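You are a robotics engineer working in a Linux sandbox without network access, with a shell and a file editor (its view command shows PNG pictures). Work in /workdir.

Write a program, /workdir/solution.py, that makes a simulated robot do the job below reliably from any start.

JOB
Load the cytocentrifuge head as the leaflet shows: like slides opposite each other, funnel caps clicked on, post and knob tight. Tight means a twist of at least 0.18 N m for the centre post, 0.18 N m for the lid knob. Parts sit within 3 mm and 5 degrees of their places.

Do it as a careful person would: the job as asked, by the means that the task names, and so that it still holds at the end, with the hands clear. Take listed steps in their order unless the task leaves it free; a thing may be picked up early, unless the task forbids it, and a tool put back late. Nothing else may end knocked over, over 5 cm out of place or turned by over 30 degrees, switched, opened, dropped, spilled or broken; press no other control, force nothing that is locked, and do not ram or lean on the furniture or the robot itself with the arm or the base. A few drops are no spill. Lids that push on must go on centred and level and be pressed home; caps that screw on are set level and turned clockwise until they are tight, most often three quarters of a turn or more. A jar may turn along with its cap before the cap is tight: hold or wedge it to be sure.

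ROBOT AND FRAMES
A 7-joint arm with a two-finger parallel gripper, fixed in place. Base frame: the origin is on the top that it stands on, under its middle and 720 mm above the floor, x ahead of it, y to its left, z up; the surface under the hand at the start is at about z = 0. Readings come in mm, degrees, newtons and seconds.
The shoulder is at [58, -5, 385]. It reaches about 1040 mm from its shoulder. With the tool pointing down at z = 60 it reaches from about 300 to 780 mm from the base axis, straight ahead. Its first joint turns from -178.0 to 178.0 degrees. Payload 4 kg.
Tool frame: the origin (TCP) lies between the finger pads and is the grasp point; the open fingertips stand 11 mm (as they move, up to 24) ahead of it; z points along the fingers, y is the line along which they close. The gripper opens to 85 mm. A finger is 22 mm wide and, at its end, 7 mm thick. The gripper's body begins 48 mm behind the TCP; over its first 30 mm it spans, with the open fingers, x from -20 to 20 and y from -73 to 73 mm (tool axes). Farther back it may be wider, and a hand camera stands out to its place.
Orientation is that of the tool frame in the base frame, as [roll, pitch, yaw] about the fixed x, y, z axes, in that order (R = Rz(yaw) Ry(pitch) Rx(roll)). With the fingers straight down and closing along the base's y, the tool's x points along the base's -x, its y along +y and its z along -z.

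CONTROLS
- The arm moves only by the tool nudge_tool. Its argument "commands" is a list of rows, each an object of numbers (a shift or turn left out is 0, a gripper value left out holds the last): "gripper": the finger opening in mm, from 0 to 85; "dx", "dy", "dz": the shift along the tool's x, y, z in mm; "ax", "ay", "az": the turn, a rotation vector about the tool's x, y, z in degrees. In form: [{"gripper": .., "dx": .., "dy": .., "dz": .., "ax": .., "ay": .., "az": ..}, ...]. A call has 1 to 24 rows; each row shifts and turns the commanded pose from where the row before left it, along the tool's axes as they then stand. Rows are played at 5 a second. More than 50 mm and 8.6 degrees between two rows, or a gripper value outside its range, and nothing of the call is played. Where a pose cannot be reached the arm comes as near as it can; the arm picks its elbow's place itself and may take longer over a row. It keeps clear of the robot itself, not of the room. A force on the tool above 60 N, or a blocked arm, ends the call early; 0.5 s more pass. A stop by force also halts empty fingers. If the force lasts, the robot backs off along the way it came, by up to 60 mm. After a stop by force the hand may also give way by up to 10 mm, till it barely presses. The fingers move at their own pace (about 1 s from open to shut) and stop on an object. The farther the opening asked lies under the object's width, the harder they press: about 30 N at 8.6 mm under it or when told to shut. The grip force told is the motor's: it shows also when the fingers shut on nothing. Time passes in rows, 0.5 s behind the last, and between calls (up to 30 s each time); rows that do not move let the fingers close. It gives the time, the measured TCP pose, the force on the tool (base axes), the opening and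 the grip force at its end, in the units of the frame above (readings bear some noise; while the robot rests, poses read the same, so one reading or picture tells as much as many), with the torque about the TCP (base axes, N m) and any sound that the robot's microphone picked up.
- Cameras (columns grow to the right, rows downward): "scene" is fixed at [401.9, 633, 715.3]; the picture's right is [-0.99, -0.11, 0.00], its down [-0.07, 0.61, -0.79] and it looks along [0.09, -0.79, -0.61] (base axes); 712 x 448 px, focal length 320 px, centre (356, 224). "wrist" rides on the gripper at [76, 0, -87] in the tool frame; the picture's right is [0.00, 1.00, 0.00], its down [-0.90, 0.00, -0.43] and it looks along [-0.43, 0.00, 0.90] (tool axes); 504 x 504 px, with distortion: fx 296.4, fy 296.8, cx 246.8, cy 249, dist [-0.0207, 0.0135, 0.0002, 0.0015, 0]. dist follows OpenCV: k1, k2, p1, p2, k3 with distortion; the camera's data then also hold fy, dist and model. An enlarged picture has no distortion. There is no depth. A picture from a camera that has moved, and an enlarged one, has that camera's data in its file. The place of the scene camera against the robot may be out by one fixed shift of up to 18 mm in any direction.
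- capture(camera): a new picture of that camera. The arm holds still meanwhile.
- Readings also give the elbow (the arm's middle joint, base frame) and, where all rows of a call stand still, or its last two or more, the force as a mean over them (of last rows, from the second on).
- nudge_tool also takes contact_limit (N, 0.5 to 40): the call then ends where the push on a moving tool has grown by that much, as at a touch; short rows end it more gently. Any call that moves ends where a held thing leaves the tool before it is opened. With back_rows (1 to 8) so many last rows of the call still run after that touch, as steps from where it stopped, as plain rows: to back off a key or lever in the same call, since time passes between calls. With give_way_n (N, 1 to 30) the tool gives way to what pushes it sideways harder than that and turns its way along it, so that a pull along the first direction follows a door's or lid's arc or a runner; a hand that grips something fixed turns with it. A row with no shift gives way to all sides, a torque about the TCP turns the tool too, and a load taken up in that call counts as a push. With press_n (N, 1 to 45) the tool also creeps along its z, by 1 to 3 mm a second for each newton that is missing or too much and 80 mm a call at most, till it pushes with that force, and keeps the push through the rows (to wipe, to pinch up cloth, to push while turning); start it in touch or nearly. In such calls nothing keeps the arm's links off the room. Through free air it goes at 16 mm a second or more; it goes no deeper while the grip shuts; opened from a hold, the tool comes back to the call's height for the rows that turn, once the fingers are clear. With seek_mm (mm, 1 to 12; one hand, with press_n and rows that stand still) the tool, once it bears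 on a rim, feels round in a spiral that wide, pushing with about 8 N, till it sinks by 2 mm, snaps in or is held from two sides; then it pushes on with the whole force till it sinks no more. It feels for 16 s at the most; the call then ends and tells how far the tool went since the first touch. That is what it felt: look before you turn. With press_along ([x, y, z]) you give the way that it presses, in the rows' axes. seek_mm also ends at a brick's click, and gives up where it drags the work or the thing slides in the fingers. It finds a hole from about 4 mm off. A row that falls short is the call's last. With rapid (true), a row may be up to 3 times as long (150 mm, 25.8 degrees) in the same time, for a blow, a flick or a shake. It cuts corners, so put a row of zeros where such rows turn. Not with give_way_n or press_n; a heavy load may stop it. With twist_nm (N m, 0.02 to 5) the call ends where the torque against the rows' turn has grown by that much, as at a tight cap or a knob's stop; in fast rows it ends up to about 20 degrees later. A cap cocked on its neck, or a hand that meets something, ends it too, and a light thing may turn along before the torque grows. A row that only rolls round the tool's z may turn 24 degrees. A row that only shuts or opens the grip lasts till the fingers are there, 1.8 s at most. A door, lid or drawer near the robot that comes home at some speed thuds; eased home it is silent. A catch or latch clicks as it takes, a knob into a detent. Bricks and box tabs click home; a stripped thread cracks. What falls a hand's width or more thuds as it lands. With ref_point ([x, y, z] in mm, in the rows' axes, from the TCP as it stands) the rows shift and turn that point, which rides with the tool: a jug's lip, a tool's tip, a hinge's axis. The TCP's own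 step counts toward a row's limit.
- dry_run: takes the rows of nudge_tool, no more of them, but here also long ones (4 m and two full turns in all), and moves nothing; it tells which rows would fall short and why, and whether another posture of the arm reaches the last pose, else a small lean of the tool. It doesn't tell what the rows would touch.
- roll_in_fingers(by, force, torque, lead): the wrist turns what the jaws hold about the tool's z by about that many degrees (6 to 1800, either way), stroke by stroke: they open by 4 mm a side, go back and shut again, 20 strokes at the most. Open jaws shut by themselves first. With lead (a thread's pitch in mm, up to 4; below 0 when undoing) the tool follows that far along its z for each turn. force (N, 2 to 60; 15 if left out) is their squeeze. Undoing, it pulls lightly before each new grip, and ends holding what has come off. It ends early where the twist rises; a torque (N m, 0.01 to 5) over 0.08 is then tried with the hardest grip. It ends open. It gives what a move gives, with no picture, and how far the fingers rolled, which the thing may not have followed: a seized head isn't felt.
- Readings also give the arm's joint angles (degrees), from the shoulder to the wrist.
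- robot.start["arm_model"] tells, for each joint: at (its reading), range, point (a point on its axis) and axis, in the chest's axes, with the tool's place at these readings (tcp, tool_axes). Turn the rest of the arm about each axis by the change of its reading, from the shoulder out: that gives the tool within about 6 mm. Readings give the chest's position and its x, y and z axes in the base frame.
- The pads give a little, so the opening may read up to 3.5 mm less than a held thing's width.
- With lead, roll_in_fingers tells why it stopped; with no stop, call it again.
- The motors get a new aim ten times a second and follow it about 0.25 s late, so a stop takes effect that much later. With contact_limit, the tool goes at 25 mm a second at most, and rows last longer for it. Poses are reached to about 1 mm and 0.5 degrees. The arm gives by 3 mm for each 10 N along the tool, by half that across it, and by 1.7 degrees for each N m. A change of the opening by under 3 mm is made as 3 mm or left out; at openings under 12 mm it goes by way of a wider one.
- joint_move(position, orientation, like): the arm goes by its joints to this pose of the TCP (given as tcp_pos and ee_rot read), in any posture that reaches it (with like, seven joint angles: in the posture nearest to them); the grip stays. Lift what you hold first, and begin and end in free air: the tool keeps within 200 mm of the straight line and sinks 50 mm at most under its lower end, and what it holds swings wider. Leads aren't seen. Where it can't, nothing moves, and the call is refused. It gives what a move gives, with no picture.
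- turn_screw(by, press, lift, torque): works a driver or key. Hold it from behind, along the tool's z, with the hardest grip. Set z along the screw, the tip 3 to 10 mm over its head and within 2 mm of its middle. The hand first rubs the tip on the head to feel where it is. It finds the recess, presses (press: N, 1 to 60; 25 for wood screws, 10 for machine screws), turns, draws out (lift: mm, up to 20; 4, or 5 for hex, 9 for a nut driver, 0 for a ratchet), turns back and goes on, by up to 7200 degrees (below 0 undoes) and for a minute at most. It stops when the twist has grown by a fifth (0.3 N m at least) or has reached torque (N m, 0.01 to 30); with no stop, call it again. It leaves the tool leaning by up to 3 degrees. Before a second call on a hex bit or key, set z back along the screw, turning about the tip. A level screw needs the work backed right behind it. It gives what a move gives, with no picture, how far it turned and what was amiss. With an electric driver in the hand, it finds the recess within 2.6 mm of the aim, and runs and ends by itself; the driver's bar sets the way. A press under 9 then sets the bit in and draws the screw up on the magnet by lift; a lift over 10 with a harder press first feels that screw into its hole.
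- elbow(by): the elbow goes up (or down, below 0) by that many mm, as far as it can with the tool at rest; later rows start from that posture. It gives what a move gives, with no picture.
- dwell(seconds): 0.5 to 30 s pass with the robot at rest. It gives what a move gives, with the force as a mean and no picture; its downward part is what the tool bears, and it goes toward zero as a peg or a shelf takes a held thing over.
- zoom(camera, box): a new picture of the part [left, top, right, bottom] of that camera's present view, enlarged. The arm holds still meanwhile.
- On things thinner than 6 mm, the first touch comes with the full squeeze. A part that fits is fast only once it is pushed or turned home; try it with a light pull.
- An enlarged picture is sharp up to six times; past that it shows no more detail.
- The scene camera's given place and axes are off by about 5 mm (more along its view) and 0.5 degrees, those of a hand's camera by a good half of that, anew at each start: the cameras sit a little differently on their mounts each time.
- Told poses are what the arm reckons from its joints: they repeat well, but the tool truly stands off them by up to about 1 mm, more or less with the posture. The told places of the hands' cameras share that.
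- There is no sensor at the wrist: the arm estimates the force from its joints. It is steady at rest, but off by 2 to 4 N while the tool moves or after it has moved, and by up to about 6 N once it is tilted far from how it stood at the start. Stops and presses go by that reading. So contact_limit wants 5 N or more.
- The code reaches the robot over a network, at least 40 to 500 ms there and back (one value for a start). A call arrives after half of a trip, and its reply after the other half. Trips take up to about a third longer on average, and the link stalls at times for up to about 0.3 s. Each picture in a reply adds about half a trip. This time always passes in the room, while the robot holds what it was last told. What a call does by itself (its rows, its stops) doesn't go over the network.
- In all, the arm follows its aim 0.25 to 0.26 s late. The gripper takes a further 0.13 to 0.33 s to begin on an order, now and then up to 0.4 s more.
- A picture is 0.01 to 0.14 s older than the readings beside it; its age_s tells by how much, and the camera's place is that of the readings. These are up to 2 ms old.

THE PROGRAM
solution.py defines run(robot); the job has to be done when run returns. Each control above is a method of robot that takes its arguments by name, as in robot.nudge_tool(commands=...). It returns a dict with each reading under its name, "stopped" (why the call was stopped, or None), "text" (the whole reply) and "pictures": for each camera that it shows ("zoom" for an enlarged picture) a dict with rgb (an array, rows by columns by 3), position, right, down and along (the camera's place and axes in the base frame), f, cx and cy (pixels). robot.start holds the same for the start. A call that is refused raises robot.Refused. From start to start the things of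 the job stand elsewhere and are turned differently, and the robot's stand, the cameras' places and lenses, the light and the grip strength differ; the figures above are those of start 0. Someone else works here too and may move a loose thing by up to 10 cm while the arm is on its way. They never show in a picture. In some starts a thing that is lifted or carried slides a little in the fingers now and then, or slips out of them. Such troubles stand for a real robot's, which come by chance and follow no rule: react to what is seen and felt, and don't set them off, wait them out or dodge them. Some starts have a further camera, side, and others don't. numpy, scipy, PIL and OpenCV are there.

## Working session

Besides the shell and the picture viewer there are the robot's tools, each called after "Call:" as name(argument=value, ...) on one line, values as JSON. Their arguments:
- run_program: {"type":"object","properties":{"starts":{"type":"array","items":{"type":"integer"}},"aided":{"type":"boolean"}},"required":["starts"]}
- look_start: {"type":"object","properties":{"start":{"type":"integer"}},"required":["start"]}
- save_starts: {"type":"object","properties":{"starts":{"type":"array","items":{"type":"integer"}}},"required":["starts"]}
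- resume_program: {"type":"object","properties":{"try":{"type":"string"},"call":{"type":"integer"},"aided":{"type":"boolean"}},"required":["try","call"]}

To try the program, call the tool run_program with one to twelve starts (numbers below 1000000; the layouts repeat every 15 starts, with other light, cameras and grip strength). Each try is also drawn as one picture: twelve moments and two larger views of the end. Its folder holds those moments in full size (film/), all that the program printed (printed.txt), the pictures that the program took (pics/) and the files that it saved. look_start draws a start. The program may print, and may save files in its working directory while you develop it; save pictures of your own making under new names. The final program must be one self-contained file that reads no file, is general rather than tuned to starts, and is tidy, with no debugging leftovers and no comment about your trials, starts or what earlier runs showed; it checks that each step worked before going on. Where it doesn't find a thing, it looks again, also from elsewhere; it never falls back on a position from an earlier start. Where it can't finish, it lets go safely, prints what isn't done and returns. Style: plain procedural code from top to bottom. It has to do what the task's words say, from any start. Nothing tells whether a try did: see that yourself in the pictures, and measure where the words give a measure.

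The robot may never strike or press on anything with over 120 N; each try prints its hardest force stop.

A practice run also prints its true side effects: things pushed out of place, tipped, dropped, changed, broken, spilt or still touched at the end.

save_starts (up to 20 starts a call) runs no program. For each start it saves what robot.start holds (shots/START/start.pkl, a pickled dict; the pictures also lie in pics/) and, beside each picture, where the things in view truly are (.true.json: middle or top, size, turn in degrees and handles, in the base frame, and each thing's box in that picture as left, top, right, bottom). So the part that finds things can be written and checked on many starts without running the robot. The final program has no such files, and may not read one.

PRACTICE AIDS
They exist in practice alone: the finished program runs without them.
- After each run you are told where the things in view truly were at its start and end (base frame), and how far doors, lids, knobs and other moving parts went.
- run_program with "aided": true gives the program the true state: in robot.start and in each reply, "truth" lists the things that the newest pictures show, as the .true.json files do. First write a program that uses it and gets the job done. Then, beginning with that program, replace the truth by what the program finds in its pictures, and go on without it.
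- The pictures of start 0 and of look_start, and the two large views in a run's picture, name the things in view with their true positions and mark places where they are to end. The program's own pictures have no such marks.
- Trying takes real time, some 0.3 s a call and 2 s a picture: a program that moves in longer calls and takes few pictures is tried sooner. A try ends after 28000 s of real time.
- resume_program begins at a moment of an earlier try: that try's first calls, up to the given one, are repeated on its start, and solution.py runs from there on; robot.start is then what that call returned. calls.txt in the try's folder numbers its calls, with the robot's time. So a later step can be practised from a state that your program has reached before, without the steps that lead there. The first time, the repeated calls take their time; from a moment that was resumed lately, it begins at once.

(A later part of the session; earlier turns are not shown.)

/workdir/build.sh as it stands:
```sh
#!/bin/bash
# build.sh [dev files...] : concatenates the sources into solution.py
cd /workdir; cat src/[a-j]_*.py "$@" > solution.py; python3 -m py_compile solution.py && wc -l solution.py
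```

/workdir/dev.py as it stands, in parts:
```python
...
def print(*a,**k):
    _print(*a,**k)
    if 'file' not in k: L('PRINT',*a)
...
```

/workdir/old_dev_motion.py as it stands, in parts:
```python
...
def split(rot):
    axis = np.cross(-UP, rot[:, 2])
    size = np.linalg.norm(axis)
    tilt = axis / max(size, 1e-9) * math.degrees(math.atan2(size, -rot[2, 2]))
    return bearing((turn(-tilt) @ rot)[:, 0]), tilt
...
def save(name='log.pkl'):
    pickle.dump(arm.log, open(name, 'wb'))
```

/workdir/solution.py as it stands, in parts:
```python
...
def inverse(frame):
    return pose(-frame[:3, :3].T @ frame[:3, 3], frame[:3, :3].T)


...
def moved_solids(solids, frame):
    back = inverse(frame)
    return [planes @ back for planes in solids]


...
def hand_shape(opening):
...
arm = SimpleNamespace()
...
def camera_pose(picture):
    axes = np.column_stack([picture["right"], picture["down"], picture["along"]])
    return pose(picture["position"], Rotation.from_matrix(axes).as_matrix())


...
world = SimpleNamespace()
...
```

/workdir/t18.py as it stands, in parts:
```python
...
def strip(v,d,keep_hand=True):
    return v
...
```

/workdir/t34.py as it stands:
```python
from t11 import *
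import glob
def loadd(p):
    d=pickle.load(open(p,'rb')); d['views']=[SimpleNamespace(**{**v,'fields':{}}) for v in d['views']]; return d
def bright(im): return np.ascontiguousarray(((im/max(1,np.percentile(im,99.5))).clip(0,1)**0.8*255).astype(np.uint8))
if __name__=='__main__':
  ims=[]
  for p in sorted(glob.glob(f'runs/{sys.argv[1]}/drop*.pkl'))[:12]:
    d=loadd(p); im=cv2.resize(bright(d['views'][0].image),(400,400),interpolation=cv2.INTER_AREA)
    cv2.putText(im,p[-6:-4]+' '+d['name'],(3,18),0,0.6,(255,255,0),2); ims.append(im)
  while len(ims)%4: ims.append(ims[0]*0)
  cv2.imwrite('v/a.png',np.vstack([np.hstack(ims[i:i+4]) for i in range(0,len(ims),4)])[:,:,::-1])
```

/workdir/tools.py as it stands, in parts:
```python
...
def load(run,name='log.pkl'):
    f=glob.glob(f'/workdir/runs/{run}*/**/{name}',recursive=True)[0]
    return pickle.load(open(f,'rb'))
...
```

```bash
cd /workdir && ls runs/039_start60 | grep -v '^f[0-9]' ; ls runs/039_start60/film; sed -n '/^14[0-9] /,/^176 /p' runs/039_start60/log.txt | grep -v "FIT.*lying" | cut -c1-220 | head -50; echo; sed -n '/^9[5-9] /,/^110 /p' runs/039_start66/log.txt | cut -c1-220 | head -30; echo;  sed -n '/^54[4-9] /,/^587 /p' runs/039_start79/log.txt | cut -c1-220 | head -50
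```

```text
calls.txt
film
film.png
log.txt
pics
printed.txt
solution.py
state_found.pkl
state_plate.pkl
state_post.pkl
survey.pkl
00_0s.png
01_55s.png
02_110s.png
03_183s.png
04_330s.png
05_553s.png
06_879s.png
07_1165s.png
08_1459s.png
09_1811s.png
10_2132s.png
11_2567s.png
140   FIT 144 measure_hold post 0.80 d [ 0.3 -0.5  0.3] [0. 0. 0.] at [550.7 -19.6  92.9] y-13.6 tilt0.2
140   FIT 145 insert plate 0.89 d [0.1 0.6 0. ] [0.  0.  0.2] at [550.8 -18.3  12. ] y-43.2 tilt0.0
141 nudge_tool 3  t330/341 [550.2 -18.5 123. ] F [ 2.  -1.7  0. ] Tz -0.05 op 24.1 45.1 J [-12  47 -16  97  18  39 -11] 
142 nudge_tool 19 {'contact_limit': 9} t334/345 [549.9 -18.9 106.1] F [ 0.8 -0.7  2. ] Tz -0.09 op 24.1 45.0 J [-12  48 -15  97  19  37 -12] stopped in row 14: the force on the tool changed by as much as was asked; the c
142   LOWERED post [-0.1 -0.3  3.3] [ 0.2 -0.1 -0. ]
143 nudge_tool 3  t335/346 [549.9 -18.9 106. ] F [ 1.2 -0.8  1.7] Tz -0.10 op 34.8 0.0 J [-12  48 -15  97  19  37 -12] 
144 nudge_tool 5  t337/347 [550.5 -17.8 198.4] F [ 1.  -1.1  0. ] Tz -0.15 op 34.8 0.0 J [-14  39 -18  94  15  49  -9] 
145   FIT 146 stands_in post 0.88 d [-0.1  0.   0.4] [0. 0. 0.] at [550.6 -18.5  40.2] y-13.2 tilt0.0
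146 nudge_tool 5  t339/350 [550.3 -18.7 195.1] F [ 1.9 -1.3  1.1] Tz -0.02 op 43.5 0.0 J [-14  40 -18  94  15  49  -9] 
147   FIT 147 inspect post 0.86 d [-0.1 -0.4  3.6] [0. 0. 0.] at [550.6 -18.6  40.1] y-13.2 tilt0.0
148 nudge_tool 6 {'contact_limit': 12} t344/353 [550.3 -19.1 106.2] F [-0.2 -1.2  1.3] Tz 0.05 op 43.5 0.0 J [-11  48 -14  97  18  37 -11] 
149 nudge_tool 3  t346/354 [550.1 -18.7 106.4] F [-0.2 -0.1  1.2] Tz 0.09 op 24.1 45.1 J [-11  48 -14  97  18  37 -11] 
150 roll_in_fingers 0 {'by': 1800, 'force': 30, 'torque': 0.33, 'lead': 1.25} t410/413 [550.3 -18.9 103.7] F [ 0.9 -1.2  1.2] Tz -0.06 op 35.7 0.1 J [  26   56   47   99  -52   50 -163]  fingers rolled: 930.0
151 roll_in_fingers 0 {'by': 1800, 'force': 30, 'torque': 0.33, 'lead': 1.25} t446/447 [550.1 -18.6 103.3] F [ 0.  -0.5  0.8] Tz 0.04 op 36.0 0.0 J [  1  47   6  98  -7  36 -25] the twist at the wrist rose to the torque 
152 nudge_tool 3  t448/448 [550.1 -18.6 103.3] F [ 0.  -0.4  0.8] Tz 0.03 op 36.0 0.1 J [  1  47   6  98  -7  36 -25] 
153 nudge_tool 5  t449/449 [550.8 -19.4 195.7] F [ 0.8 -0.9  0.3] Tz -0.01 op 36.0 0.1 J [  2  38   7  94  -6  48 -26] 
154   FIT 148 stands_in post 0.85 d [ 0.  -0.2 -0.7] [0. 0. 0.] at [550.5 -18.7  36.3] y-48.7 tilt0.0
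154 SNAP post real 449s
155 nudge_tool 15  t453/451 [488.8 167.4 115.8] F [ 1.6 -0.8  0.1] Tz -0.06 op 51.9 0.2 J [ 14  44 -11 104  14  33  11] 
156   FIT 149 measure_loose clip 0.90 d [-0.1 -0.1  0. ] [ 0.  0. -0.] at [489.4 166.6   4. ] y134.6 tilt0.0
156   FIT 150 measure_loose clip 0.62 d [0.1 0.3 0. ] [ 0.   0.  -0.3] at [489.5 166.8   4. ] y-45.7 tilt0.0
156 TAKE clip (-90, 0, 0)
157 nudge_tool 5 {'contact_limit': 12} t457/454 [488.8 166.6  60.7] F [ 1.5 -0.7  0.3] Tz 0.00 op 51.9 0.1 J [ 15  51  -9 104  15  26  10] 
158 nudge_tool 3  t459/456 [488.8 166.6  60.7] F [ 1.4 -0.7  0.6] Tz -0.01 op 33.9 45.2 J [ 15  51  -9 104  15  26  10] 
159 nudge_tool 4  t460/457 [488.8 166.6  74.4] F [ 1.1 -1.1  0.1] Tz -0.08 op 33.9 44.9 J [ 15  49  -9 104  15  28  10] 
160 nudge_tool 4  t462/459 [488.8 167.2  95.6] F [ 0.2 -1.2  0.4] Tz -0.07 op 33.9 44.5 J [ 14  47 -10 104  14  31  11] 
160 DROP clip 15
161 nudge_tool 17  t466/463 [499.9  29.5 221.4] F [ 0.4 -0.7  0.9] Tz -0.04 op 49.9 0.1 J [ 10  30   9 103  -7  47 -40]  heard: thud
162 nudge_tool 2  t467/464 [500.   29.7 221.4] F [ 0.4 -0.8  1. ] Tz -0.05 op 0.0 36.4 J [ 10  30   9 103  -7  47 -40] 
162 PRINT the clip has slipped out of the fingers
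163 nudge_tool 12  t470/467 [483.9  29.6 340.5] F [ 2.4 -1.1  0.4] Tz -0.08 op 0.0 36.2 J [ 5 19  1 96  0 65  0] 
165 nudge_tool 16  t474/470 [501.1  13.  339.8] F [ 1.5 -0.2  0.8] Tz 0.04 op 0.0 36.4 J [-11  23 -17  92   7  66  85] 
167 nudge_tool 24  t480/474 [499.4  45.  340.3] F [ 1.7 -0.3  1. ] Tz -0.15 op 0.0 35.9 J [ 20  22  20  93  -8  67 -84] 
168 nudge_tool 3  t481/475 [499.2  44.6 340.4] F [ 1.5 -0.8  0.8] Tz -0.18 op 0.0 35.9 J [ 20  22  20  93  -8  67 -84] 
170 nudge_tool 20  t498/504 [523.2 135.1 165.9] F [ 1.7 -0.8 -0.4] Tz -0.06 op 84.7 0.1 J [14 40 -4 97  3 43 -3] 
172 nudge_tool 17  t502/507 [504.2 107.9 165.4] F [ 0.6 -1.   0.2] Tz -0.14 op 84.7 0.0 J [ 28  39  22 104 -21  42 -78] 
174 nudge_tool 24  t507/511 [494.2 143.6 190.4] F [-0.1 -1.2  0.8] Tz -0.12 op 84.7 0.0 J [  2  38 -25 101  21  46  56] 
175 nudge_tool 6  t509/512 [491.8 148.  165.7] F [-0.2 -0.5  1.5] Tz 0.19 op 84.7 0.0 J [  0  42 -30 102  28  43  72] 

95 nudge_tool 5  t313/342 [460.9 -92.9 195.3] F [ 0.6  0.9 -1.4] Tz -0.05 op 35.6 0.1 J [  20   38   50  112  -39   49 -119] 
96   FIT 29 stands_in post 0.94 d [ 0.8  0.  -1.2] [0. 0. 0.] at [461.2 -93.4  35.7] y-169.5 tilt0.0
96 SNAP post real 343s
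97 nudge_tool 24  t320/347 [461.6 107.1 195.1] F [ 0.9 -0.2 -0.3] Tz 0.02 op 52.4 0.1 J [ 15  31   1 110   0  40  -3] 
98 nudge_tool 8  t322/348 [461.7 141.9 114.6] F [ 1.5  0.6 -0.2] Tz -0.08 op 52.4 0.1 J [ 15  42  -6 110   9  29  15] 
99   FIT 30 measure_loose clip 0.93 d [-0.  -0.4  0. ] [ 0.   0.  -0.1] at [462.3 142.2   4. ] y132.7 tilt0.0
99   FIT 31 measure_loose clip 0.69 d [0.  0.9 0. ] [ 0.   0.  -0.2] at [462.6 142.5   4. ] y-47.4 tilt0.0
99 TAKE clip (-90, 0, 0)
100 nudge_tool 5 {'contact_limit': 12} t326/351 [461.5 142.3  60.4] F [0.2 1.1 0.9] Tz 0.09 op 52.4 0.1 J [ 16  49  -4 111  10  21  14] 
101 nudge_tool 3  t328/353 [461.7 142.3  60.7] F [0.8 0.9 1.2] Tz 0.10 op 33.9 32.1 J [ 16  49  -4 111  10  21  14] 
102 nudge_tool 5  t330/355 [462.2 142.5  74.5] F [ 0.   0.5 -1.4] Tz 0.10 op 33.9 31.6 J [ 16  47  -5 111  10  23  14] 
103 nudge_tool 4  t332/357 [462.  142.1  95.9] F [ 1.2  1.3 -1.7] Tz 0.06 op 33.9 31.6 J [ 16  44  -6 110   9  26  15] 
104 nudge_tool 19  t336/362 [412.8 -44.  221.8] F [1.1 0.4 0.3] Tz -0.10 op 33.9 31.8 J [  4  22  15 119  -9  40 -28] 
105   FIT 32 head_stands_still plate 0.85 d [-0.1  0.1 -0. ] [ 0.   0.  -0.1] at [461.7 -93.1  12. ] y-44.8 tilt0.0
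105 DROP clip 1
106 nudge_tool 3  t338/364 [412.4 -44.3 200.9] F [0.6 0.8 0.7] Tz -0.05 op 50.1 0.0 J [  3  25  14 121 -10  36 -27]  heard: thud
107 nudge_tool 2  t341/366 [412.4 -44.  201.2] F [0.9 0.7 0.6] Tz -0.04 op 0.0 17.1 J [  3  25  14 121 -10  36 -27] 
107 PRINT the clip has slipped out of the fingers
108 nudge_tool 12  t344/368 [396.  -41.8 340.6] F [ 1.9 -0.9 -0.1] Tz -0.14 op 0.0 17.3 J [  3   8  12 110  -2  61   2] 
110 nudge_tool 16  t348/371 [409.7 -61.4 340.3] F [ 0.   1.4 -0.7] Tz -0.11 op 0.0 16.9 J [ -9  11   2 107   0  62  93] 

544   FIT 357 stands_in lid 0.93 d [-0.1  0.2  0.3] [0. 0. 0.] at [450.5 -27.2  31.7] y54.4 tilt0.0
544 SNAP lid real 1421s
545 nudge_tool 15  t1212/1424 [716.6 251.2  88.6] F [-0.4  1.1 -0.1] Tz 0.26 op 52.1 0.0 J [ 18  75 -10  34  10  72  -9] 
546   FIT 358 measure_loose knob 0.96 d [-0.   0.1  0. ] [0. 0. 0.] at [718.6 250.2   4. ] y0.0 tilt0.0
546 TAKE knob (15, 0, 0)
547 nudge_tool 5 {'contact_limit': 12} t1216/1427 [717.4 250.8  34.4] F [-2.6  0.9  0.4] Tz 0.27 op 52.1 0.0 J [ 18  80 -10  33  10  68  -9] 
548 nudge_tool 3  t1218/1428 [717.4 250.8  34.7] F [-2.3  1.   1. ] Tz 0.22 op 33.6 39.9 J [ 18  80 -10  33  10  68  -9] 
549 nudge_tool 4  t1219/1430 [717.6 250.8  48.3] F [-1.9 -0.1 -0.9] Tz 0.13 op 33.6 40.0 J [ 18  78 -10  33  10  69  -9] 
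550 nudge_tool 4  t1221/1431 [717.2 250.7  69.7] F [-0.7  0.7  0.1] Tz 0.30 op 33.6 39.9 J [ 18  76 -10  34  10  70  -9] 
550 DROP knob 13
551 nudge_tool 15  t1224/1434 [510.4  38.2 200.4] F [-1.6 -0.1  1. ] Tz 0.24 op 49.1 0.1 J [ -2  34 -10 102   8  44 -13]  heard: thud
552 nudge_tool 2  t1226/1436 [510.5  38.5 200. ] F [-1.4 -0.6  0.7] Tz 0.22 op 0.0 32.1 J [ -2  34 -10 102   8  44 -13] 
552 PRINT the knob has slipped out of the fingers
553 nudge_tool 8  t1229/1437 [496.8  36.8 340.3] F [-1.5  1.   0.6] Tz 0.20 op 0.0 31.5 J [ -4  22 -13  92   5  66  -4] 
555 nudge_tool 16  t1233/1440 [511.9  21.3 340.5] F [0.  0.5 0.3] Tz 0.20 op 0.0 32.2 J [-20  27 -34  89  16  69  78] 
557 nudge_tool 24  t1238/1444 [509.9  54.  340. ] F [-1.7 -1.  -0.5] Tz 0.28 op 0.0 31.6 J [ 12  23   8  90  -3  67 -89] 
558 nudge_tool 3  t1239/1445 [509.9  53.8 339.9] F [-1.7 -0.9 -0.4] Tz 0.29 op 0.0 32.0 J [ 12  23   8  90  -3  67 -89] 
560 nudge_tool 16  t1244/1448 [675.1  36.8 339.6] F [-1.2  0.  -0.5] Tz 0.27 op 0.0 31.9 J [ -1  47 -12  48   9  86  -4] 
562 nudge_tool 16  t1248/1451 [692.6  21.  339.8] F [-2.5  0.   0.8] Tz 0.21 op 0.0 32.0 J [ -7  52 -28  42  22  90  82] 
564 nudge_tool 24  t1253/1455 [690.6  53.8 340.4] F [-0.9 -1.2  0. ] Tz 0.08 op 0.0 32.2 J [  7  49   6  42  -4  88 -89] 
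565 nudge_tool 3  t1254/1456 [690.8  53.9 340.3] F [-0.8 -1.6 -0.1] Tz 0.05 op 0.0 31.9 J [  7  49   6  42  -4  89 -89] 
567 nudge_tool 14  t1258/1459 [ 585.2 -114.6  340.4] F [-1.7 -0.6 -0.5] Tz 0.17 op 0.0 31.8 J [-19  35 -12  71   7  75  -5] 
569 nudge_tool 16  t1262/1462 [ 596.9 -134.2  340.5] F [-0.9  0.1 -1.4] Tz 0.16 op 0.0 32.2 J [-31  40 -33  67  21  79  77] 
571 nudge_tool 24  t1268/1466 [ 605.  -102.3  340.4] F [-0.9 -0.2 -0.2] Tz 0.26 op 0.0 31.6 J [ -6  36   9  68  -6  77 -87] 
572 nudge_tool 3  t1269/1467 [ 605.3 -102.5  339.5] F [-0.9 -0.8  0.2] Tz 0.17 op 0.0 32.1 J [ -6  36   9  68  -6  76 -87] 
574 nudge_tool 18  t1273/1471 [314.8  34.7 340.4] F [0.7 0.2 1.4] Tz 0.15 op 0.0 31.4 J [ -6  -2 -13 121   0  60   1] 
576 nudge_tool 16  t1277/1474 [333.6  20.6 339.8] F [-0.7  0.7 -0.8] Tz 0.29 op 0.0 32.2 J [ -6   0 -10 119   0  60  94] 
578 nudge_tool 24  t1283/1479 [328.6  53.3 340.2] F [-2.2  0.5  0.6] Tz 0.28 op 0.0 31.9 J [  0   0 -11 119   0  60 -93] 
579 nudge_tool 3  t1284/1480 [328.6  53.3 340.1] F [-2.2  0.5  0.6] Tz 0.30 op 0.0 32.8 J [  0   0 -11 119   0  60 -93] 
581 nudge_tool 18  t1289/1483 [314.2 128.9 342.3] F [-1.4 -0.1 -0.6] Tz 0.18 op 85.3 0.2 J [  7   2 -20 117   1  61   0] 
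583 nudge_tool 17  t1293/1486 [269.3   7.6 343.3] F [-0.2  2.8  0.8] Tz 0.25 op 85.3 0.0 J [-13  -8 -14 126  -1  63 -73] 
585 nudge_tool 24  t1298/1490 [198.4 145.7 343. ] F [0.2 0.  0.3] Tz 0.24 op 85.3 0.0 J [ 22  -8 -19 126  -4  65  64] 
586 nudge_tool 6  t1300/1491 [189.9 163.5 343. ] F [-0.8  1.4  0.4] Tz 0.15 op 85.3 0.1 J [ 27  -8 -20 126  -4  63  82] 
587   FIT 359 lying_fit knob 0.53 d [-5.4  4.4  2.1] [19.7 23.4  0. ] at [235.9  78.   36.4] y-142.0 tilt70.9
```

```bash
cd /workdir && python3 -c "
from PIL import Image
import glob
ims=[]
for s in (60,66,79):
    f=sorted(glob.glob('runs/039_start%d/film/*.png'%s))[-1]
    im=Image.open(f).convert('RGB'); print(im.size); ims.append(im)
W=max(i.size[0] for i in ims); H=sum(i.size[1] for i in ims)
o=Image.new('RGB',(W,H)); y=0
for i in ims: o.paste(i,(0,y)); y+=i.size[1]
o.save('v/a.png')
"; ls runs/039_start60/pics | head -50 | tr '\n' ' '; ls runs/039_start60/pics | wc -l
```

```text
(640, 400)
(640, 400)
(640, 400)
000_scene.json 000_scene.png 000_wrist.json 000_wrist.png 004_zoom.json 004_zoom.png 005_zoom.json 005_zoom.png 008_zoom.json 008_zoom.png 009_zoom.json 009_zoom.png 011_zoom.json 011_zoom.png 012_zoom.json 012_zoom.png 015_zoom.json 015_zoom.png 016_zoom.json 016_zoom.png 018_zoom.json 018_zoom.png 019_zoom.json 019_zoom.png 022_zoom.json 022_zoom.png 023_zoom.json 023_zoom.png 025_zoom.json 025_zoom.png 026_zoom.json 026_zoom.png 029_zoom.json 029_zoom.png 030_zoom.json 030_zoom.png 032_zoom.json 032_zoom.png 033_zoom.json 033_zoom.png 036_zoom.json 036_zoom.png 039_zoom.json 039_zoom.png 041_zoom.json 041_zoom.png 044_zoom.json 044_zoom.png 046_zoom.json 046_zoom.png 604
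```

View /workdir/v/a.png

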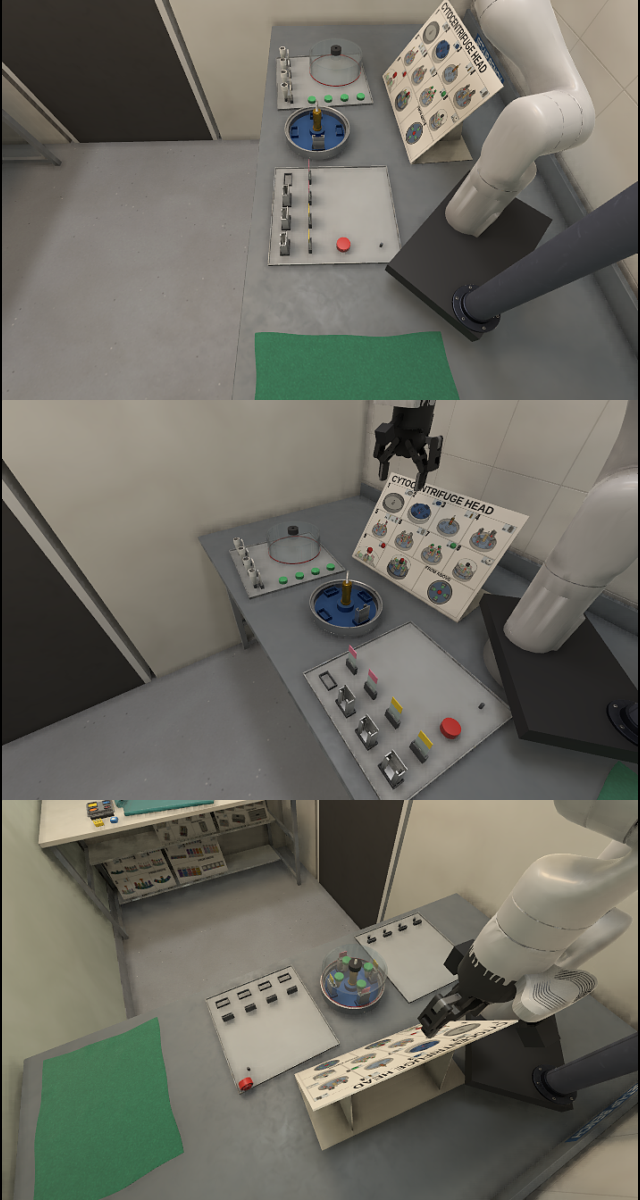

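```bash
cd /workdir && python3 -c "
from PIL import Image
import glob
fs=['runs/039_start60/pics/%03d_zoom.png'%n for n in (164,166,169)]+['runs/039_start66/pics/%03d_zoom.png'%n for n in (109,111,114)]
ims=[Image.open(f).convert('RGB') for f in fs]; print([i.size for i in ims])
w,h=ims[0].size
o=Image.new('RGB',(3*w,2*h))
for n,i in enumerate(ims): o.paste(i,(n%3*w,n//3*h))
o.save('v/a.png')
"; cat src/c_vision.py
```

```text
# ---------------------------------------------------------------- matching a shape to pictures
# A view holds a picture without distortion, its camera's pose (x right, y down, z along) and the
# solids that stand in its way.

def project(view, points):
    local = (points - view.camera[:3, 3]) @ view.camera[:3, :3]
    return local[..., :2] / np.maximum(local[..., 2:], 1.0) * view.focal + view.centre


def unproject(view, pixels, z):
    """Where the rays through these pixels meet the level z."""
    flat = (np.asarray(pixels, float) - view.centre) / view.focal
    rays = np.concatenate([flat, np.ones_like(flat[..., :1])], -1) @ view.camera[:3, :3].T
    return view.camera[:3, 3] + rays * ((z - view.camera[2, 3]) / np.minimum(rays[..., 2:], -1e-3))


def inside(view, pixels, margin=0):
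    height, width = view.image.shape[:2]
    return ((pixels >= margin) & (pixels <= np.array([width, height]) - 1 - margin)).all(-1)


def hidden(points, eye, solids):
    result = np.zeros(points.shape[:-1], bool)
    for planes in solids:
        start = points @ planes[:, :3].T + planes[:, 3] + 0.06
        slope = (eye - points) @ planes[:, :3].T
        crossing = -start / np.where(np.abs(slope) < 1e-9, 1e-9, slope)
        enter = np.where(slope <= -1e-9, crossing, 0).max(-1).clip(0)
        leave = np.where(slope > -1e-9, crossing, 1).min(-1).clip(None, 1)
        result |= enter < leave
    return result


def outline(model, frame, view, length=22, samples=8):
    """The shape's edges that a view shows, in pieces of about that many pixels: (piece, sample, xyz)."""
    eye = apply(inverse(frame), view.camera[:3, 3])
    step = length * np.linalg.norm(eye - 30 * UP) / view.focal
    lines = list(model.lines)
    for x, y, z0, r0, z1, r1 in model.drums:
        to_eye = eye - (x, y, z0)
        cosine = (r0 + (r1 - r0) / (z1 - z0) * to_eye[2]) / max(np.linalg.norm(to_eye[:2]), 1e-6)
        for side in (-1, 1) if abs(cosine) < 0.9 else ():
            out = heading(bearing(to_eye) + side * math.degrees(math.acos(cosine)))
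            lines.append(np.array([(x, y, z0) + r0 * out, (x, y, z1) + r1 * out]))
    pieces = [np.zeros((0, samples, 3))]
    for a, b in lines:
        count = max(1, round(np.linalg.norm(b - a) / step))
        share = (np.arange(count * samples) + 1.5) / (count * samples + 2)
        pieces.append((a + share[:, None] * (b - a)).reshape(count, samples, 3))
    straight = np.concatenate(pieces)
    touching = sum((straight @ planes[:, :3].T + planes[:, 3]).max(-1).mean(-1) < 0.02 for planes in model.solids)
    pieces = [straight[np.broadcast_to(touching < 2, len(straight))]]
    for x, y, z, radius in model.rings:
        count = max(6, round(2 * math.pi * radius / step))
        angle = np.arange(count * samples) * 2 * math.pi / (count * samples)
        ring = np.stack([x + radius * np.cos(angle), y + radius * np.sin(angle), np.full_like(angle, z)], -1)
        pieces.append(ring.reshape(count, samples, 3))
    pieces = np.concatenate(pieces)
    pixels = project(view, apply(frame, pieces))
    keep = inside(view, pixels, 3).all(1) & (np.linalg.norm(pixels[:, -1] - pixels[:, 0], axis=-1) > length / 5)
    pieces = pieces[keep]
    solids = model.solids + moved_solids(view.solids, inverse(frame))
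    return pieces[~hidden(pieces[:, [0, samples // 2, -1]], eye, solids).any(1)]


def edge_field(view, blur):
    """Edge directions as the cosine and sine of twice the angle, near 1 in size on any clear edge."""
    if not view.fields:
        smooth = cv2.GaussianBlur(view.image.astype(np.float32), (0, 0), 1.1)
        gx, gy = cv2.Sobel(smooth, -1, 1, 0), cv2.Sobel(smooth, -1, 0, 1)
        energy = (gx * gx + gy * gy).sum(-1)
        field = np.dstack([(gx * gx - gy * gy).sum(-1), (2 * gx * gy).sum(-1)])
        view.fields[0] = (field / (energy + 6 * np.median(energy[::2, ::2]) + 1e-3)[..., None]).astype(np.float16)
    if blur not in view.fields:
        view.fields[blur] = cv2.GaussianBlur(view.fields[0].astype(np.float32), (0, 0), blur).astype(np.float16)
    return view.fields[blur]


def agreement(view, pieces, rots, places, blur):
    """For each trial pose: how well the picture's edges run along the pieces."""
    if len(pieces) == 0:
        return np.zeros(len(rots))
    height, width = view.image.shape[:2]
    axes = view.camera[:3, :3].T
    to_camera = np.dstack([axes @ rots, (places - view.camera[:3, 3]) @ axes.T]).astype(np.float32)
    ends = np.vstack([np.concatenate([pieces[:, 0], pieces[:, -1]]).T, np.ones(2 * len(pieces))]).astype(np.float32)
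    x, y, z = (to_camera[:, axis] @ ends for axis in range(3))
    scale = np.float32(view.focal) / np.maximum(z, 1)
    (u0, u1), (v0, v1) = np.hsplit(x * scale, 2), np.hsplit(y * scale, 2)
    column = ((u0 + u1) / 2 + float(view.centre[0])).round().astype(int)
    row = ((v0 + v1) / 2 + float(view.centre[1])).round().astype(int)
    seen = (column >= 0) & (column < width) & (row >= 0) & (row < height)
    field = edge_field(view, blur).reshape(-1, 2).take((row * width + column) * seen, axis=0).astype(np.float32)
    du, dv = u1 - u0, v1 - v0
    value = (field[..., 0] * (dv * dv - du * du) - field[..., 1] * 2 * du * dv) / (du * du + dv * dv + 1e-9)
    return (value * seen).sum(1)


def varied(frame, changes, pivot):
    """Rotations and places of a pose after changes (shift, turn about a pivot), all in its own axes."""
    rots = frame[:3, :3] @ turn(changes[:, 3:])
    return rots, apply(frame, changes[:, :3] + pivot) - rots @ pivot


def changed(frame, change, pivot):
    rots, places = varied(frame, np.array([change]), pivot)
    return pose(places[0], rots[0])


def search(model, frame, views, span, pivot):
    """The best pose within a span about a guess, by a random search that narrows step by step."""
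    random = np.random.default_rng(0)
    outlines = [outline(model, frame, view, 12, 2) for view in views]
    outlines = [pieces[random.permutation(len(pieces))[:170]] for pieces in outlines]
    changes = random.uniform(-1, 1, (3000, 6)) * span
    changes[:500] *= 0.3
    for blur, spread, count in ((4, 0.12, 50), (2.5, 0.06, 25), (1.5, 0.03, 10), (1, 0.015, 4), (1, 0, 1)):
        rots, places = varied(frame, changes, pivot)
        score = sum(agreement(view, pieces, rots, places, blur) for view, pieces in zip(views, outlines))
        best = changes[np.argsort(-score)[:count]]
        changes = np.vstack([best, best[np.arange(1000) % count] + random.normal(0, spread, (1000, 6)) * span])
        changes = changes.clip(-1.3 * span, 1.3 * span)
    return changed(frame, best[0], pivot)


def find_edges(view, points, window):
    """For each piece: its normal, the offset of the edge found near it, and a weight."""
    pixels = project(view, points)
    along = pixels[:, -1] - pixels[:, 0]
    normal = along[:, ::-1] * (1, -1) / np.linalg.norm(along, axis=1, keepdims=True)
    offsets = np.arange(-window - 4, window + 5)
    grid = (pixels[:, :, None] + normal[:, None, None] * offsets[:, None]).astype(np.float32)
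    strips = cv2.remap(view.image.astype(np.float32), grid.reshape(len(points), -1, 2), None, cv2.INTER_LINEAR,
                       borderMode=cv2.BORDER_REPLICATE).reshape(len(points), -1, len(offsets), 3)
    slope = np.linalg.norm(gaussian_filter1d(strips.mean(1), 1.0, axis=1, order=1), axis=-1)
    before, here, after = slope[:, 3:-5], slope[:, 4:-4], slope[:, 5:-3]
    floor = np.percentile(slope, 25) * 2.5 + 0.15
    strength = np.where((here > before) & (here >= after) & (here > floor), here / (here + 2 * floor), 0)
    pick = (strength * np.exp(-(offsets[4:-4] / window) ** 2)).argmax(1)
    rows = np.arange(len(points))
    a, b, c = before[rows, pick], here[rows, pick], after[rows, pick]
    offset = offsets[4:-4][pick] + (0.5 * (a - c) / np.minimum(a - 2 * b + c, -1e-6)).clip(-0.5, 0.5)
    return normal, offset, strength[rows, pick]


def matches(model, frame, view, window):
    pieces = outline(model, frame, view)
    if len(pieces) == 0:
        return None
    normal, offset, weight = find_edges(view, apply(frame, pieces), window)
    return SimpleNamespace(view=view, points=pieces.mean(1), normal=normal, offset=offset, weight=weight,
                           goal=project(view, apply(frame, pieces.mean(1))) + normal * offset[:, None])


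def misses(match, frame, view):
    return ((project(view, apply(frame, match.points)) - match.goal) * match.normal).sum(1) * match.weight


def share_seen(model, frame, views):
    """The share of the shape's visible edges that the pictures confirm."""
    found = [m for m in (matches(model, frame, view, 3) for view in views) if m]
    hits = sum(int(((np.abs(m.offset) < 1.6) & (m.weight > 0)).sum()) for m in found)
    return hits / max(12, sum(len(m.offset) for m in found))


def refine(model, guess, frame, views, span, pivot):
    """Draws a pose near a guess onto the edges next to it; tells the share of the shape's edges seen there."""
    back = inverse(guess) @ frame
    change = np.concatenate([apply(back, pivot) - pivot, rotvec(back)])
    free = span > 0
    axes = np.diag(span)[free]

    def residuals(step):
        values = change + step @ axes
        trial = changed(guess, values, pivot)
        return np.concatenate([misses(m, trial, m.view) for m in found] + [values[free] / span[free]])

    for window in (5, 3, 3):
        found = [m for m in (matches(model, frame, view, window) for view in views) if m]
        step = least_squares(residuals, np.zeros(len(axes)), bounds=(-0.35, 0.35), loss="soft_l1", f_scale=0.4).x
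        change = change + step @ axes
        frame = changed(guess, change, pivot)
    return frame, share_seen(model, frame, views)


def fit(model, guess, views, span, pivot=(0, 0, 0)):
    """The pose of a shape near a guess, and the share of its edges seen there.

    The span gives how far the guess may be off: along and about the shape's own x, y and z."""
    span, pivot = np.array(span, float), np.array(pivot, float)
    starts = (search(model, guess, views, span, pivot), guess)
    return max((refine(model, guess, start, views, span, pivot) for start in starts), key=lambda result: result[1])


def mount_error_from(sights, frame):
    """How the camera truly sits, and the pose of one upright thing, from its matches in several views."""
    def unpack(values):
        return pose(values[:3], turn(values[3:6])), frame @ upright(values[6:9], values[9])

    def residuals(values):
        error, trial = unpack(values)
        for match in sights:
            match.view.camera = match.view.told @ error
        return np.concatenate([misses(m, trial, m.view) for m in sights] + [values / likely])

    likely = (3, 3, 5, 0.4, 0.4, 0.4, 50, 50, 0.1, 50)
    return unpack(least_squares(residuals, np.zeros(10), loss="soft_l1", f_scale=1.5).x)Traceback (most recent call last):
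  File "<string>", line 5, in <module>
    ims=[Image.open(f).convert('RGB') for f in fs]; print([i.size for i in ims])
         ~~~~~~~~~~^^^
    fp = builtins.open(filename, "rb")
FileNotFoundError: [Errno 2] No such file or directory: 'runs/039_start60/pics/164_zoom.png'
```

View /workdir/v/a.png

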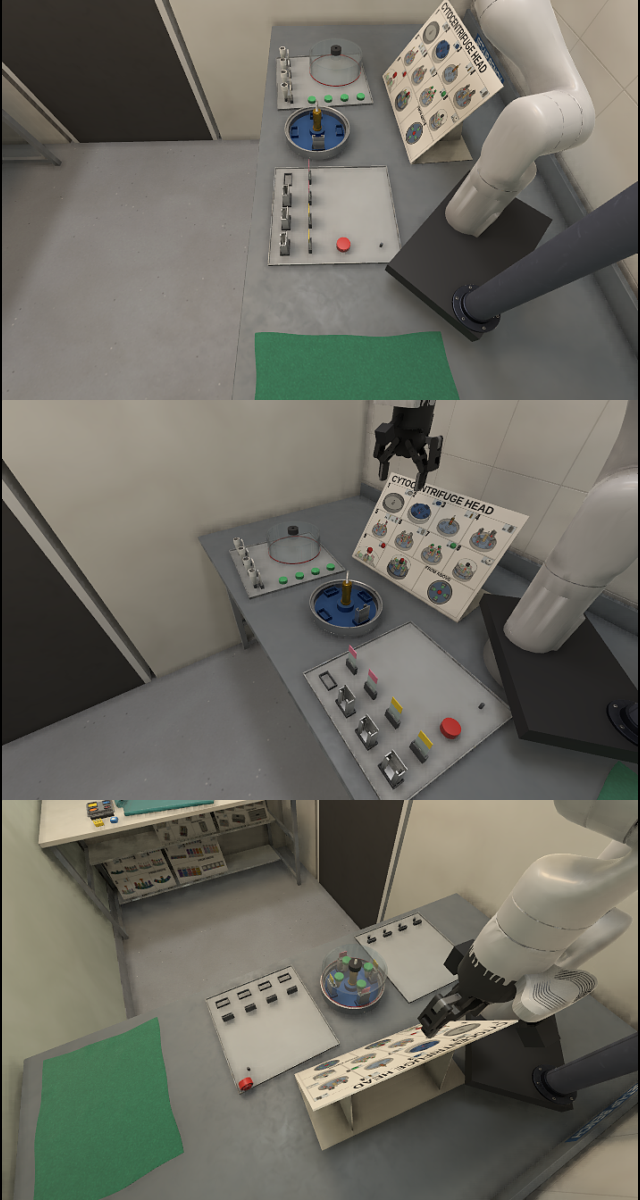

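```bash
cd /workdir && ls runs/039_start60/pics | grep -E '^1(6|7).*png' | tr '\n' ' '; ls runs/039_start66/pics | grep -E '^1(0|1).*png' | tr '\n' ' '; cat runs/039_start60/pics/165_zoom.json;  python3 -c "
from PIL import Image
import glob
fs=['runs/039_start60/pics/%03d_zoom.png'%n for n in (165,167,170)]+['runs/039_start66/pics/%03d_zoom.png'%n for n in (110,112,115)]
ims=[Image.open(f).convert('RGB') for f in fs]; print([i.size for i in ims])
w,h=ims[0].size
o=Image.new('RGB',(3*w,2*h))
for n,i in enumerate(ims): o.paste(i,(n%3*w,n//3*h))
o.save('v/a.png')
"; cat t56.py; sed -n 1,70p src/e_finding.py
```

```text
162_zoom.png 168_zoom.png 170_zoom.png 176_zoom.png 178_zoom.png 100_zoom.png 102_zoom.png 108_zoom.png 110_zoom.png from t38 import *
import solution
def ds(k,f): return '%s tilt%.0f up%s'%(apply(f,middle_of(k)).round(),tilt(f),f[2,:3].round(2))
for p in sys.argv[1:]:
    r,n=p.split(':'); d=loadd(f'runs/{r}/f{int(n):03d}.pkl'); setworld(d); k=KINDS[d['name']]
    for t in world.things: t.fallen=False
    t=SimpleNamespace(kind=k,frame=np.eye(4),home=d['home'],placed=False,fallen=True,shunned=[]); world.things.append(t)
    solution.close_views=lambda *a: d['views']
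    t0=time.time(); ok=lies_at(t,d['place']); print(p,ok,ds(k,t.frame),'%.0fs'%(time.time()-t0),flush=True)
    if ok:
        for fn in (righting_step,freeing_step):
            t0=time.time(); st=fn(t)
            if st:
                f,q,g=st; print('   ',fn.__name__,'w',q.width,'flaw %.0f'%q.flaw,'lean %.0f/%.0f'%(180-tilt(f@q.tool),180-tilt(g@q.tool)),'->',ds(k,g),'%.0fs'%(time.time()-t0),flush=True); break
            print('   ',fn.__name__,None)


# ---------------------------------------------------------------- finding the things

TRAY_TOP = 4.0
MAP_STEP = 1.25
NEAREST, FARTHEST = 125.0, 985.0
AROUND_HEAD = 530.0


def kind(name, model, count, period, level, hues=(), width=0, tip=0, entry=0, slack=2.0, holder=None, bulk=None):
    """What is known of one kind of part.

    period: the turn after which it looks the same again (0 if round); level: the height of its most
    telling edges; width and tip: how wide the fingers meet it and how high over its foot they end;
    entry: how high over its seat it first engages; slack: how high it may stand when it is let go;
    holder: what hides its foot on the tray; bulk: the room it takes, where the model does not tell."""
    points = points_of(model)
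    return SimpleNamespace(name=name, model=model, count=count, period=period, level=level, hues=hues, width=width,
                           opening=width + 18, tip=tip, entry=entry, slack=slack, holder=holder, bulk=bulk or model,
                           resting=joined(model, edgeless(holder)) if holder else model, solids=model.solids,
                           points=points, height=points[:, 2].max(), radius=np.linalg.norm(points[:, :2], axis=1).max())


KINDS = {k.name: k for k in (
    kind("bowl", BOWL, 1, 90, 40.5, bulk=BOWL_WALL),
    kind("plate", PLATE, 1, 90, 18, (215,), 47.4, 9, 21),
    kind("post", POST, 1, 0, 69, (44,), 25.5, 43, 16, 7),
    kind("clip", CLIP, 4, 360, 55, (), 34, 34, 12, holder=box((-20, 20), (-11, 11), (0, 7))),
    kind("slide", SLIDE, 4, 180, 76, (-12, 47), 26, 61, 52, 3, holder=box((-16, 16), (-5, 5), (0, 25))),
    kind("funnel", FUNNEL, 4, 360, 66, (), 22, 52.5, 46, 3, holder=box((-16, 16), (-5, 5), (0, 14))),
    kind("cap", CAP, 4, 0, 11.6, (134,), 28, 1.5, 9, 4),
    kind("lid", LID, 1, 0, 95, (), 38, 80, 32, 2.5, bulk=joined(LID, drum(0, 96, 77, 96))),
    kind("knob", KNOB, 1, 0, 21.7, (3,), 34, 8, 14, 8))}

world = SimpleNamespace()


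def white_of(views):
    pixels = np.concatenate([view.image[::8, ::8].reshape(-1, 3) for view in views]) + 1.0
    return np.median(pixels / pixels.mean(1, keepdims=True), 0)


def hue_mask(image, hue):
    hsv = cv2.cvtColor(image / (255 * world.white).astype(np.float32), cv2.COLOR_RGB2HSV)
    return (np.abs(wrap(hsv[..., 0] - hue)) < 16) & (hsv[..., 1] > 0.25) & (hsv[..., 2] > 0.08)


def templates(of_kind):
    """The middle of the edges on the kind's level, and for each trial yaw a filter that answers to them."""
    above = SimpleNamespace(camera=pose((0, 0, 5000), FINGERS_DOWN), focal=5000, centre=np.full(2, 200.0),
                            image=np.zeros((400, 400)), solids=[])
    pieces = outline(of_kind.model, np.eye(4), above, 2, 2)
    pieces = pieces[(np.abs(pieces[..., 2] - of_kind.level) < 4).all(1)] @ np.array([1, 1j, 0])
    middle = pieces.mean()
    half = int(np.abs(pieces - middle).max() / MAP_STEP) + 2
    filters = {}
    for yaw in range(0, 1 if of_kind.name in ("bowl", "funnel") else min(of_kind.period, 180) or 1, 15):
        turned = (pieces - middle) * np.exp(1j * math.radians(yaw)) / MAP_STEP
        at, along = turned.mean(1) + half * (1 + 1j), turned[:, 1] - turned[:, 0]
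        kernel = np.zeros((2 * half + 1, 2 * half + 1), complex)
        cells = at.imag.round().astype(int), at.real.round().astype(int)
        np.add.at(kernel, cells, -(along / abs(along)) ** 2 / len(at))
        filters[yaw] = np.dstack([kernel.real, kernel.imag]).astype(np.float32)
    return np.array([middle.real, middle.imag, of_kind.level]), filters


def sightings(of_kind, filters, view, level):
    """Places where a view, laid flat on the kind's level, shows its edges and colour: (score, place, yaw)."""
    height, width = view.image.shape[:2]cat: runs/039_start60/pics/165_zoom.json: No such file or directory
Traceback (most recent call last):
  File "<string>", line 5, in <module>
    ims=[Image.open(f).convert('RGB') for f in fs]; print([i.size for i in ims])
         ~~~~~~~~~~^^^
FileNotFoundError: [Errno 2] No such file or directory: 'runs/039_start60/pics/165_zoom.png'
```

View /workdir/v/a.png

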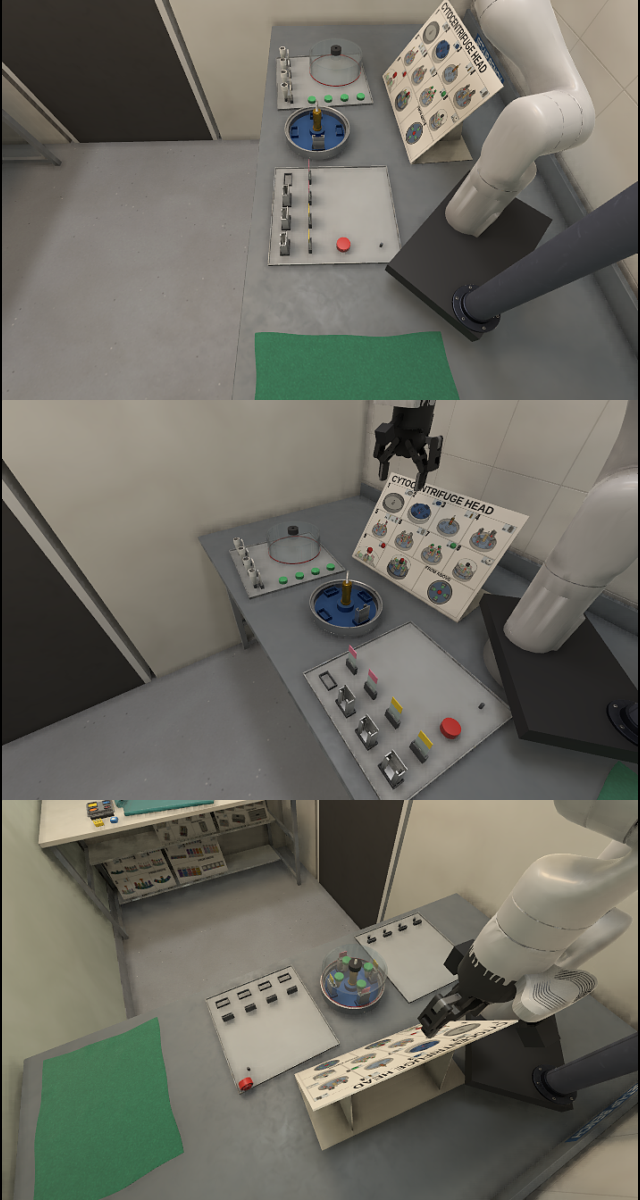

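```bash
cd /workdir && grep -n -E "zoom" runs/039_start60/calls.txt | sed -n '55,75p' | cut -c1-150; ls runs/039_start60/pics | grep png | sed -n '50,80p' | tr '\n' ' '; echo; ls runs/039_start66/pics | grep png | sed -n '30,60p' | tr '\n' ' '; cat runs/039_start60/pics/168_zoom.json
```

```text
138:138 326.5 s zoom
140:140 328.8 s zoom
145:145 336.8 s zoom
147:147 339.2 s zoom
154:154 449.1 s zoom
156:156 453.4 s zoom
164:164 470.5 s zoom
166:166 474.3 s zoom
169:169 480.9 s zoom
171:171 497.8 s zoom
173:173 501.9 s zoom
176:176 509.1 s zoom
178:178 525.1 s zoom
180:180 529.2 s zoom
183:183 536.4 s zoom
185:185 553.5 s zoom
187:187 557.6 s zoom
190:190 564.8 s zoom
192:192 581.1 s zoom
194:194 585.0 s zoom
197:197 591.8 s zoom
130_zoom.png 132_zoom.png 135_zoom.png 154_zoom.png 156_zoom.png 159_zoom.png 162_zoom.png 168_zoom.png 170_zoom.png 176_zoom.png 178_zoom.png 187_zoom.png 189_zoom.png 198_zoom.png 200_zoom.png 203_zoom.png 206_zoom.png 208_zoom.png 211_zoom.png 214_zoom.png 216_zoom.png 219_zoom.png 222_zoom.png 224_zoom.png 227_zoom.png 229_zoom.png 232_zoom.png 235_zoom.png 237_zoom.png 239_zoom.png 242_zoom.png 
061_zoom.png 064_zoom.png 067_zoom.png 069_zoom.png 071_zoom.png 074_zoom.png 081_zoom.png 084_zoom.png 090_zoom.png 092_zoom.png 100_zoom.png 102_zoom.png 108_zoom.png 110_zoom.png 120_zoom.png 123_zoom.png 130_zoom.png 135_zoom.png 137_zoom.png 140_zoom.png 143_zoom.png 145_zoom.png 148_zoom.png 151_zoom.png 153_zoom.png 156_zoom.png 159_zoom.png 161_zoom.png 164_zoom.png 167_zoom.png 169_zoom.png {"position": [625.9, -18.2, 316.4], "right": [0.0293, -0.9996, 0.0004], "down": [-0.9003, -0.0262, 0.4346], "along": [-0.4344, -0.013, -0.9006], "f": 820.0, "cx": 258.9, "cy": 453.8, "age_s": 0.043}
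```

```bash
cd /workdir && cat t38.py | head -30; cat > t57.py <<'E'
from t38 import *
import solution, json, glob, re
from PIL import Image
def zooms(run):
    calls=[int(l.split()[0]) for l in open(f'runs/{run}/calls.txt') if l.strip().endswith('zoom')]
    fs=sorted(glob.glob(f'runs/{run}/pics/*_zoom.png'),key=lambda f:int(f.split('/')[-1].split('_')[0]))
    return dict(zip(calls,fs))
def state(run):
    w,a,_=pickle.load(open(f'runs/{run}/state_found.pkl','rb')); vars(arm).update(a); world.white=w['white']
def viewat(run,call,opening=0):
    f=zooms(run)[call]; p=json.load(open(f[:-3]+'json')); told=camera_pose(p)
    tool=told@inverse(arm.mount)
    return SimpleNamespace(image=np.array(Image.open(f).convert('RGB')),told=told,camera=told@arm.mount_error,focal=p['f'],centre=np.array([p['cx'],p['cy']])-0.5,solids=moved_solids(hand_shape(opening).solids,tool),fields={})
def after(run,call,n=3): return [c for c in zooms(run) if c>call][:n]
if __name__=='__main__':
    rows=[]
    for p in sys.argv[1:]:
        r,c=p.split(':'); state(r); vs=[viewat(r,c) for c in after(r,int(c))]
        rows.append(np.hstack([v.image for v in vs]))
    im=np.vstack(rows); Image.fromarray(((im/np.percentile(im,99.5)).clip(0,1)**0.75*255).astype(np.uint8)).save('v/a.png')
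E
./build.sh; python3 t57.py 039_start60:162 039_start66:107
```

```text
from t34 import *
import time
cv2.setNumThreads(1)
def setworld(d):
    world.things=[SimpleNamespace(kind=KINDS[n],frame=f,home=h,placed=p) for n,f,h,p in d['things']]; world.white=d['white']; world.bowl=world.things[0]
def overlay(view,model,frame,label,size=330):
    im=bright(view.image); pc=outline(model,frame,view)
    if len(pc):
        n,off,w=find_edges(view,apply(frame,pc),3)
        for q,o,ww in zip(project(view,apply(frame,pc)),off,w):
            for s in q[1::3]: cv2.rectangle(im,tuple(s.round().astype(int)),tuple(s.round().astype(int)+1),(0,255,0) if ww>0 and abs(o)<1.6 else (255,0,0),-1)
    im=cv2.resize(im,(size,size),interpolation=cv2.INTER_AREA); cv2.putText(im,label,(3,16),0,0.5,(255,255,0),2); return im
def tilt(f): return math.degrees(math.acos(np.clip(f[2,2],-1,1)))
if __name__=='__main__':
  for p in sys.argv[1:]:
    r,n=p.split(':'); d=loadd(f'runs/032_start{r}/drop{int(n):02d}.pkl'); setworld(d); k=KINDS[d['name']]; views=d['views'][:3]
    c=d['last'][:3,3]*(1,1,0)
    g=np.array([(x,y,z) for x in range(-150,151,3) for y in range(-150,151,3) for z in (2,) if x*x+y*y<150**2])+c
    t0=time.time(); G=lying_guesses(k,[strange_edges(v) for v in views],g,(90,0,180)); t1=time.time()
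    print(p,k.name,[(x['centre'],x['tilt']) for x in d['mine']],'%.0fs'%(t1-t0))
    for s,f in G[:5]:
        t=SimpleNamespace(kind=k,frame=f); f2,sh=measure(t,views,(5,5,5,20,20,25),pivot=middle_of(k))
        print('   %.2f'%s,apply(f,middle_of(k)).round(),'->',apply(f2,middle_of(k)).round(),'tilt %.0f share %.2f'%(tilt(f2),sh))
    print('   fit %.0fs'%(time.time()-t1))
1825 solution.py
```

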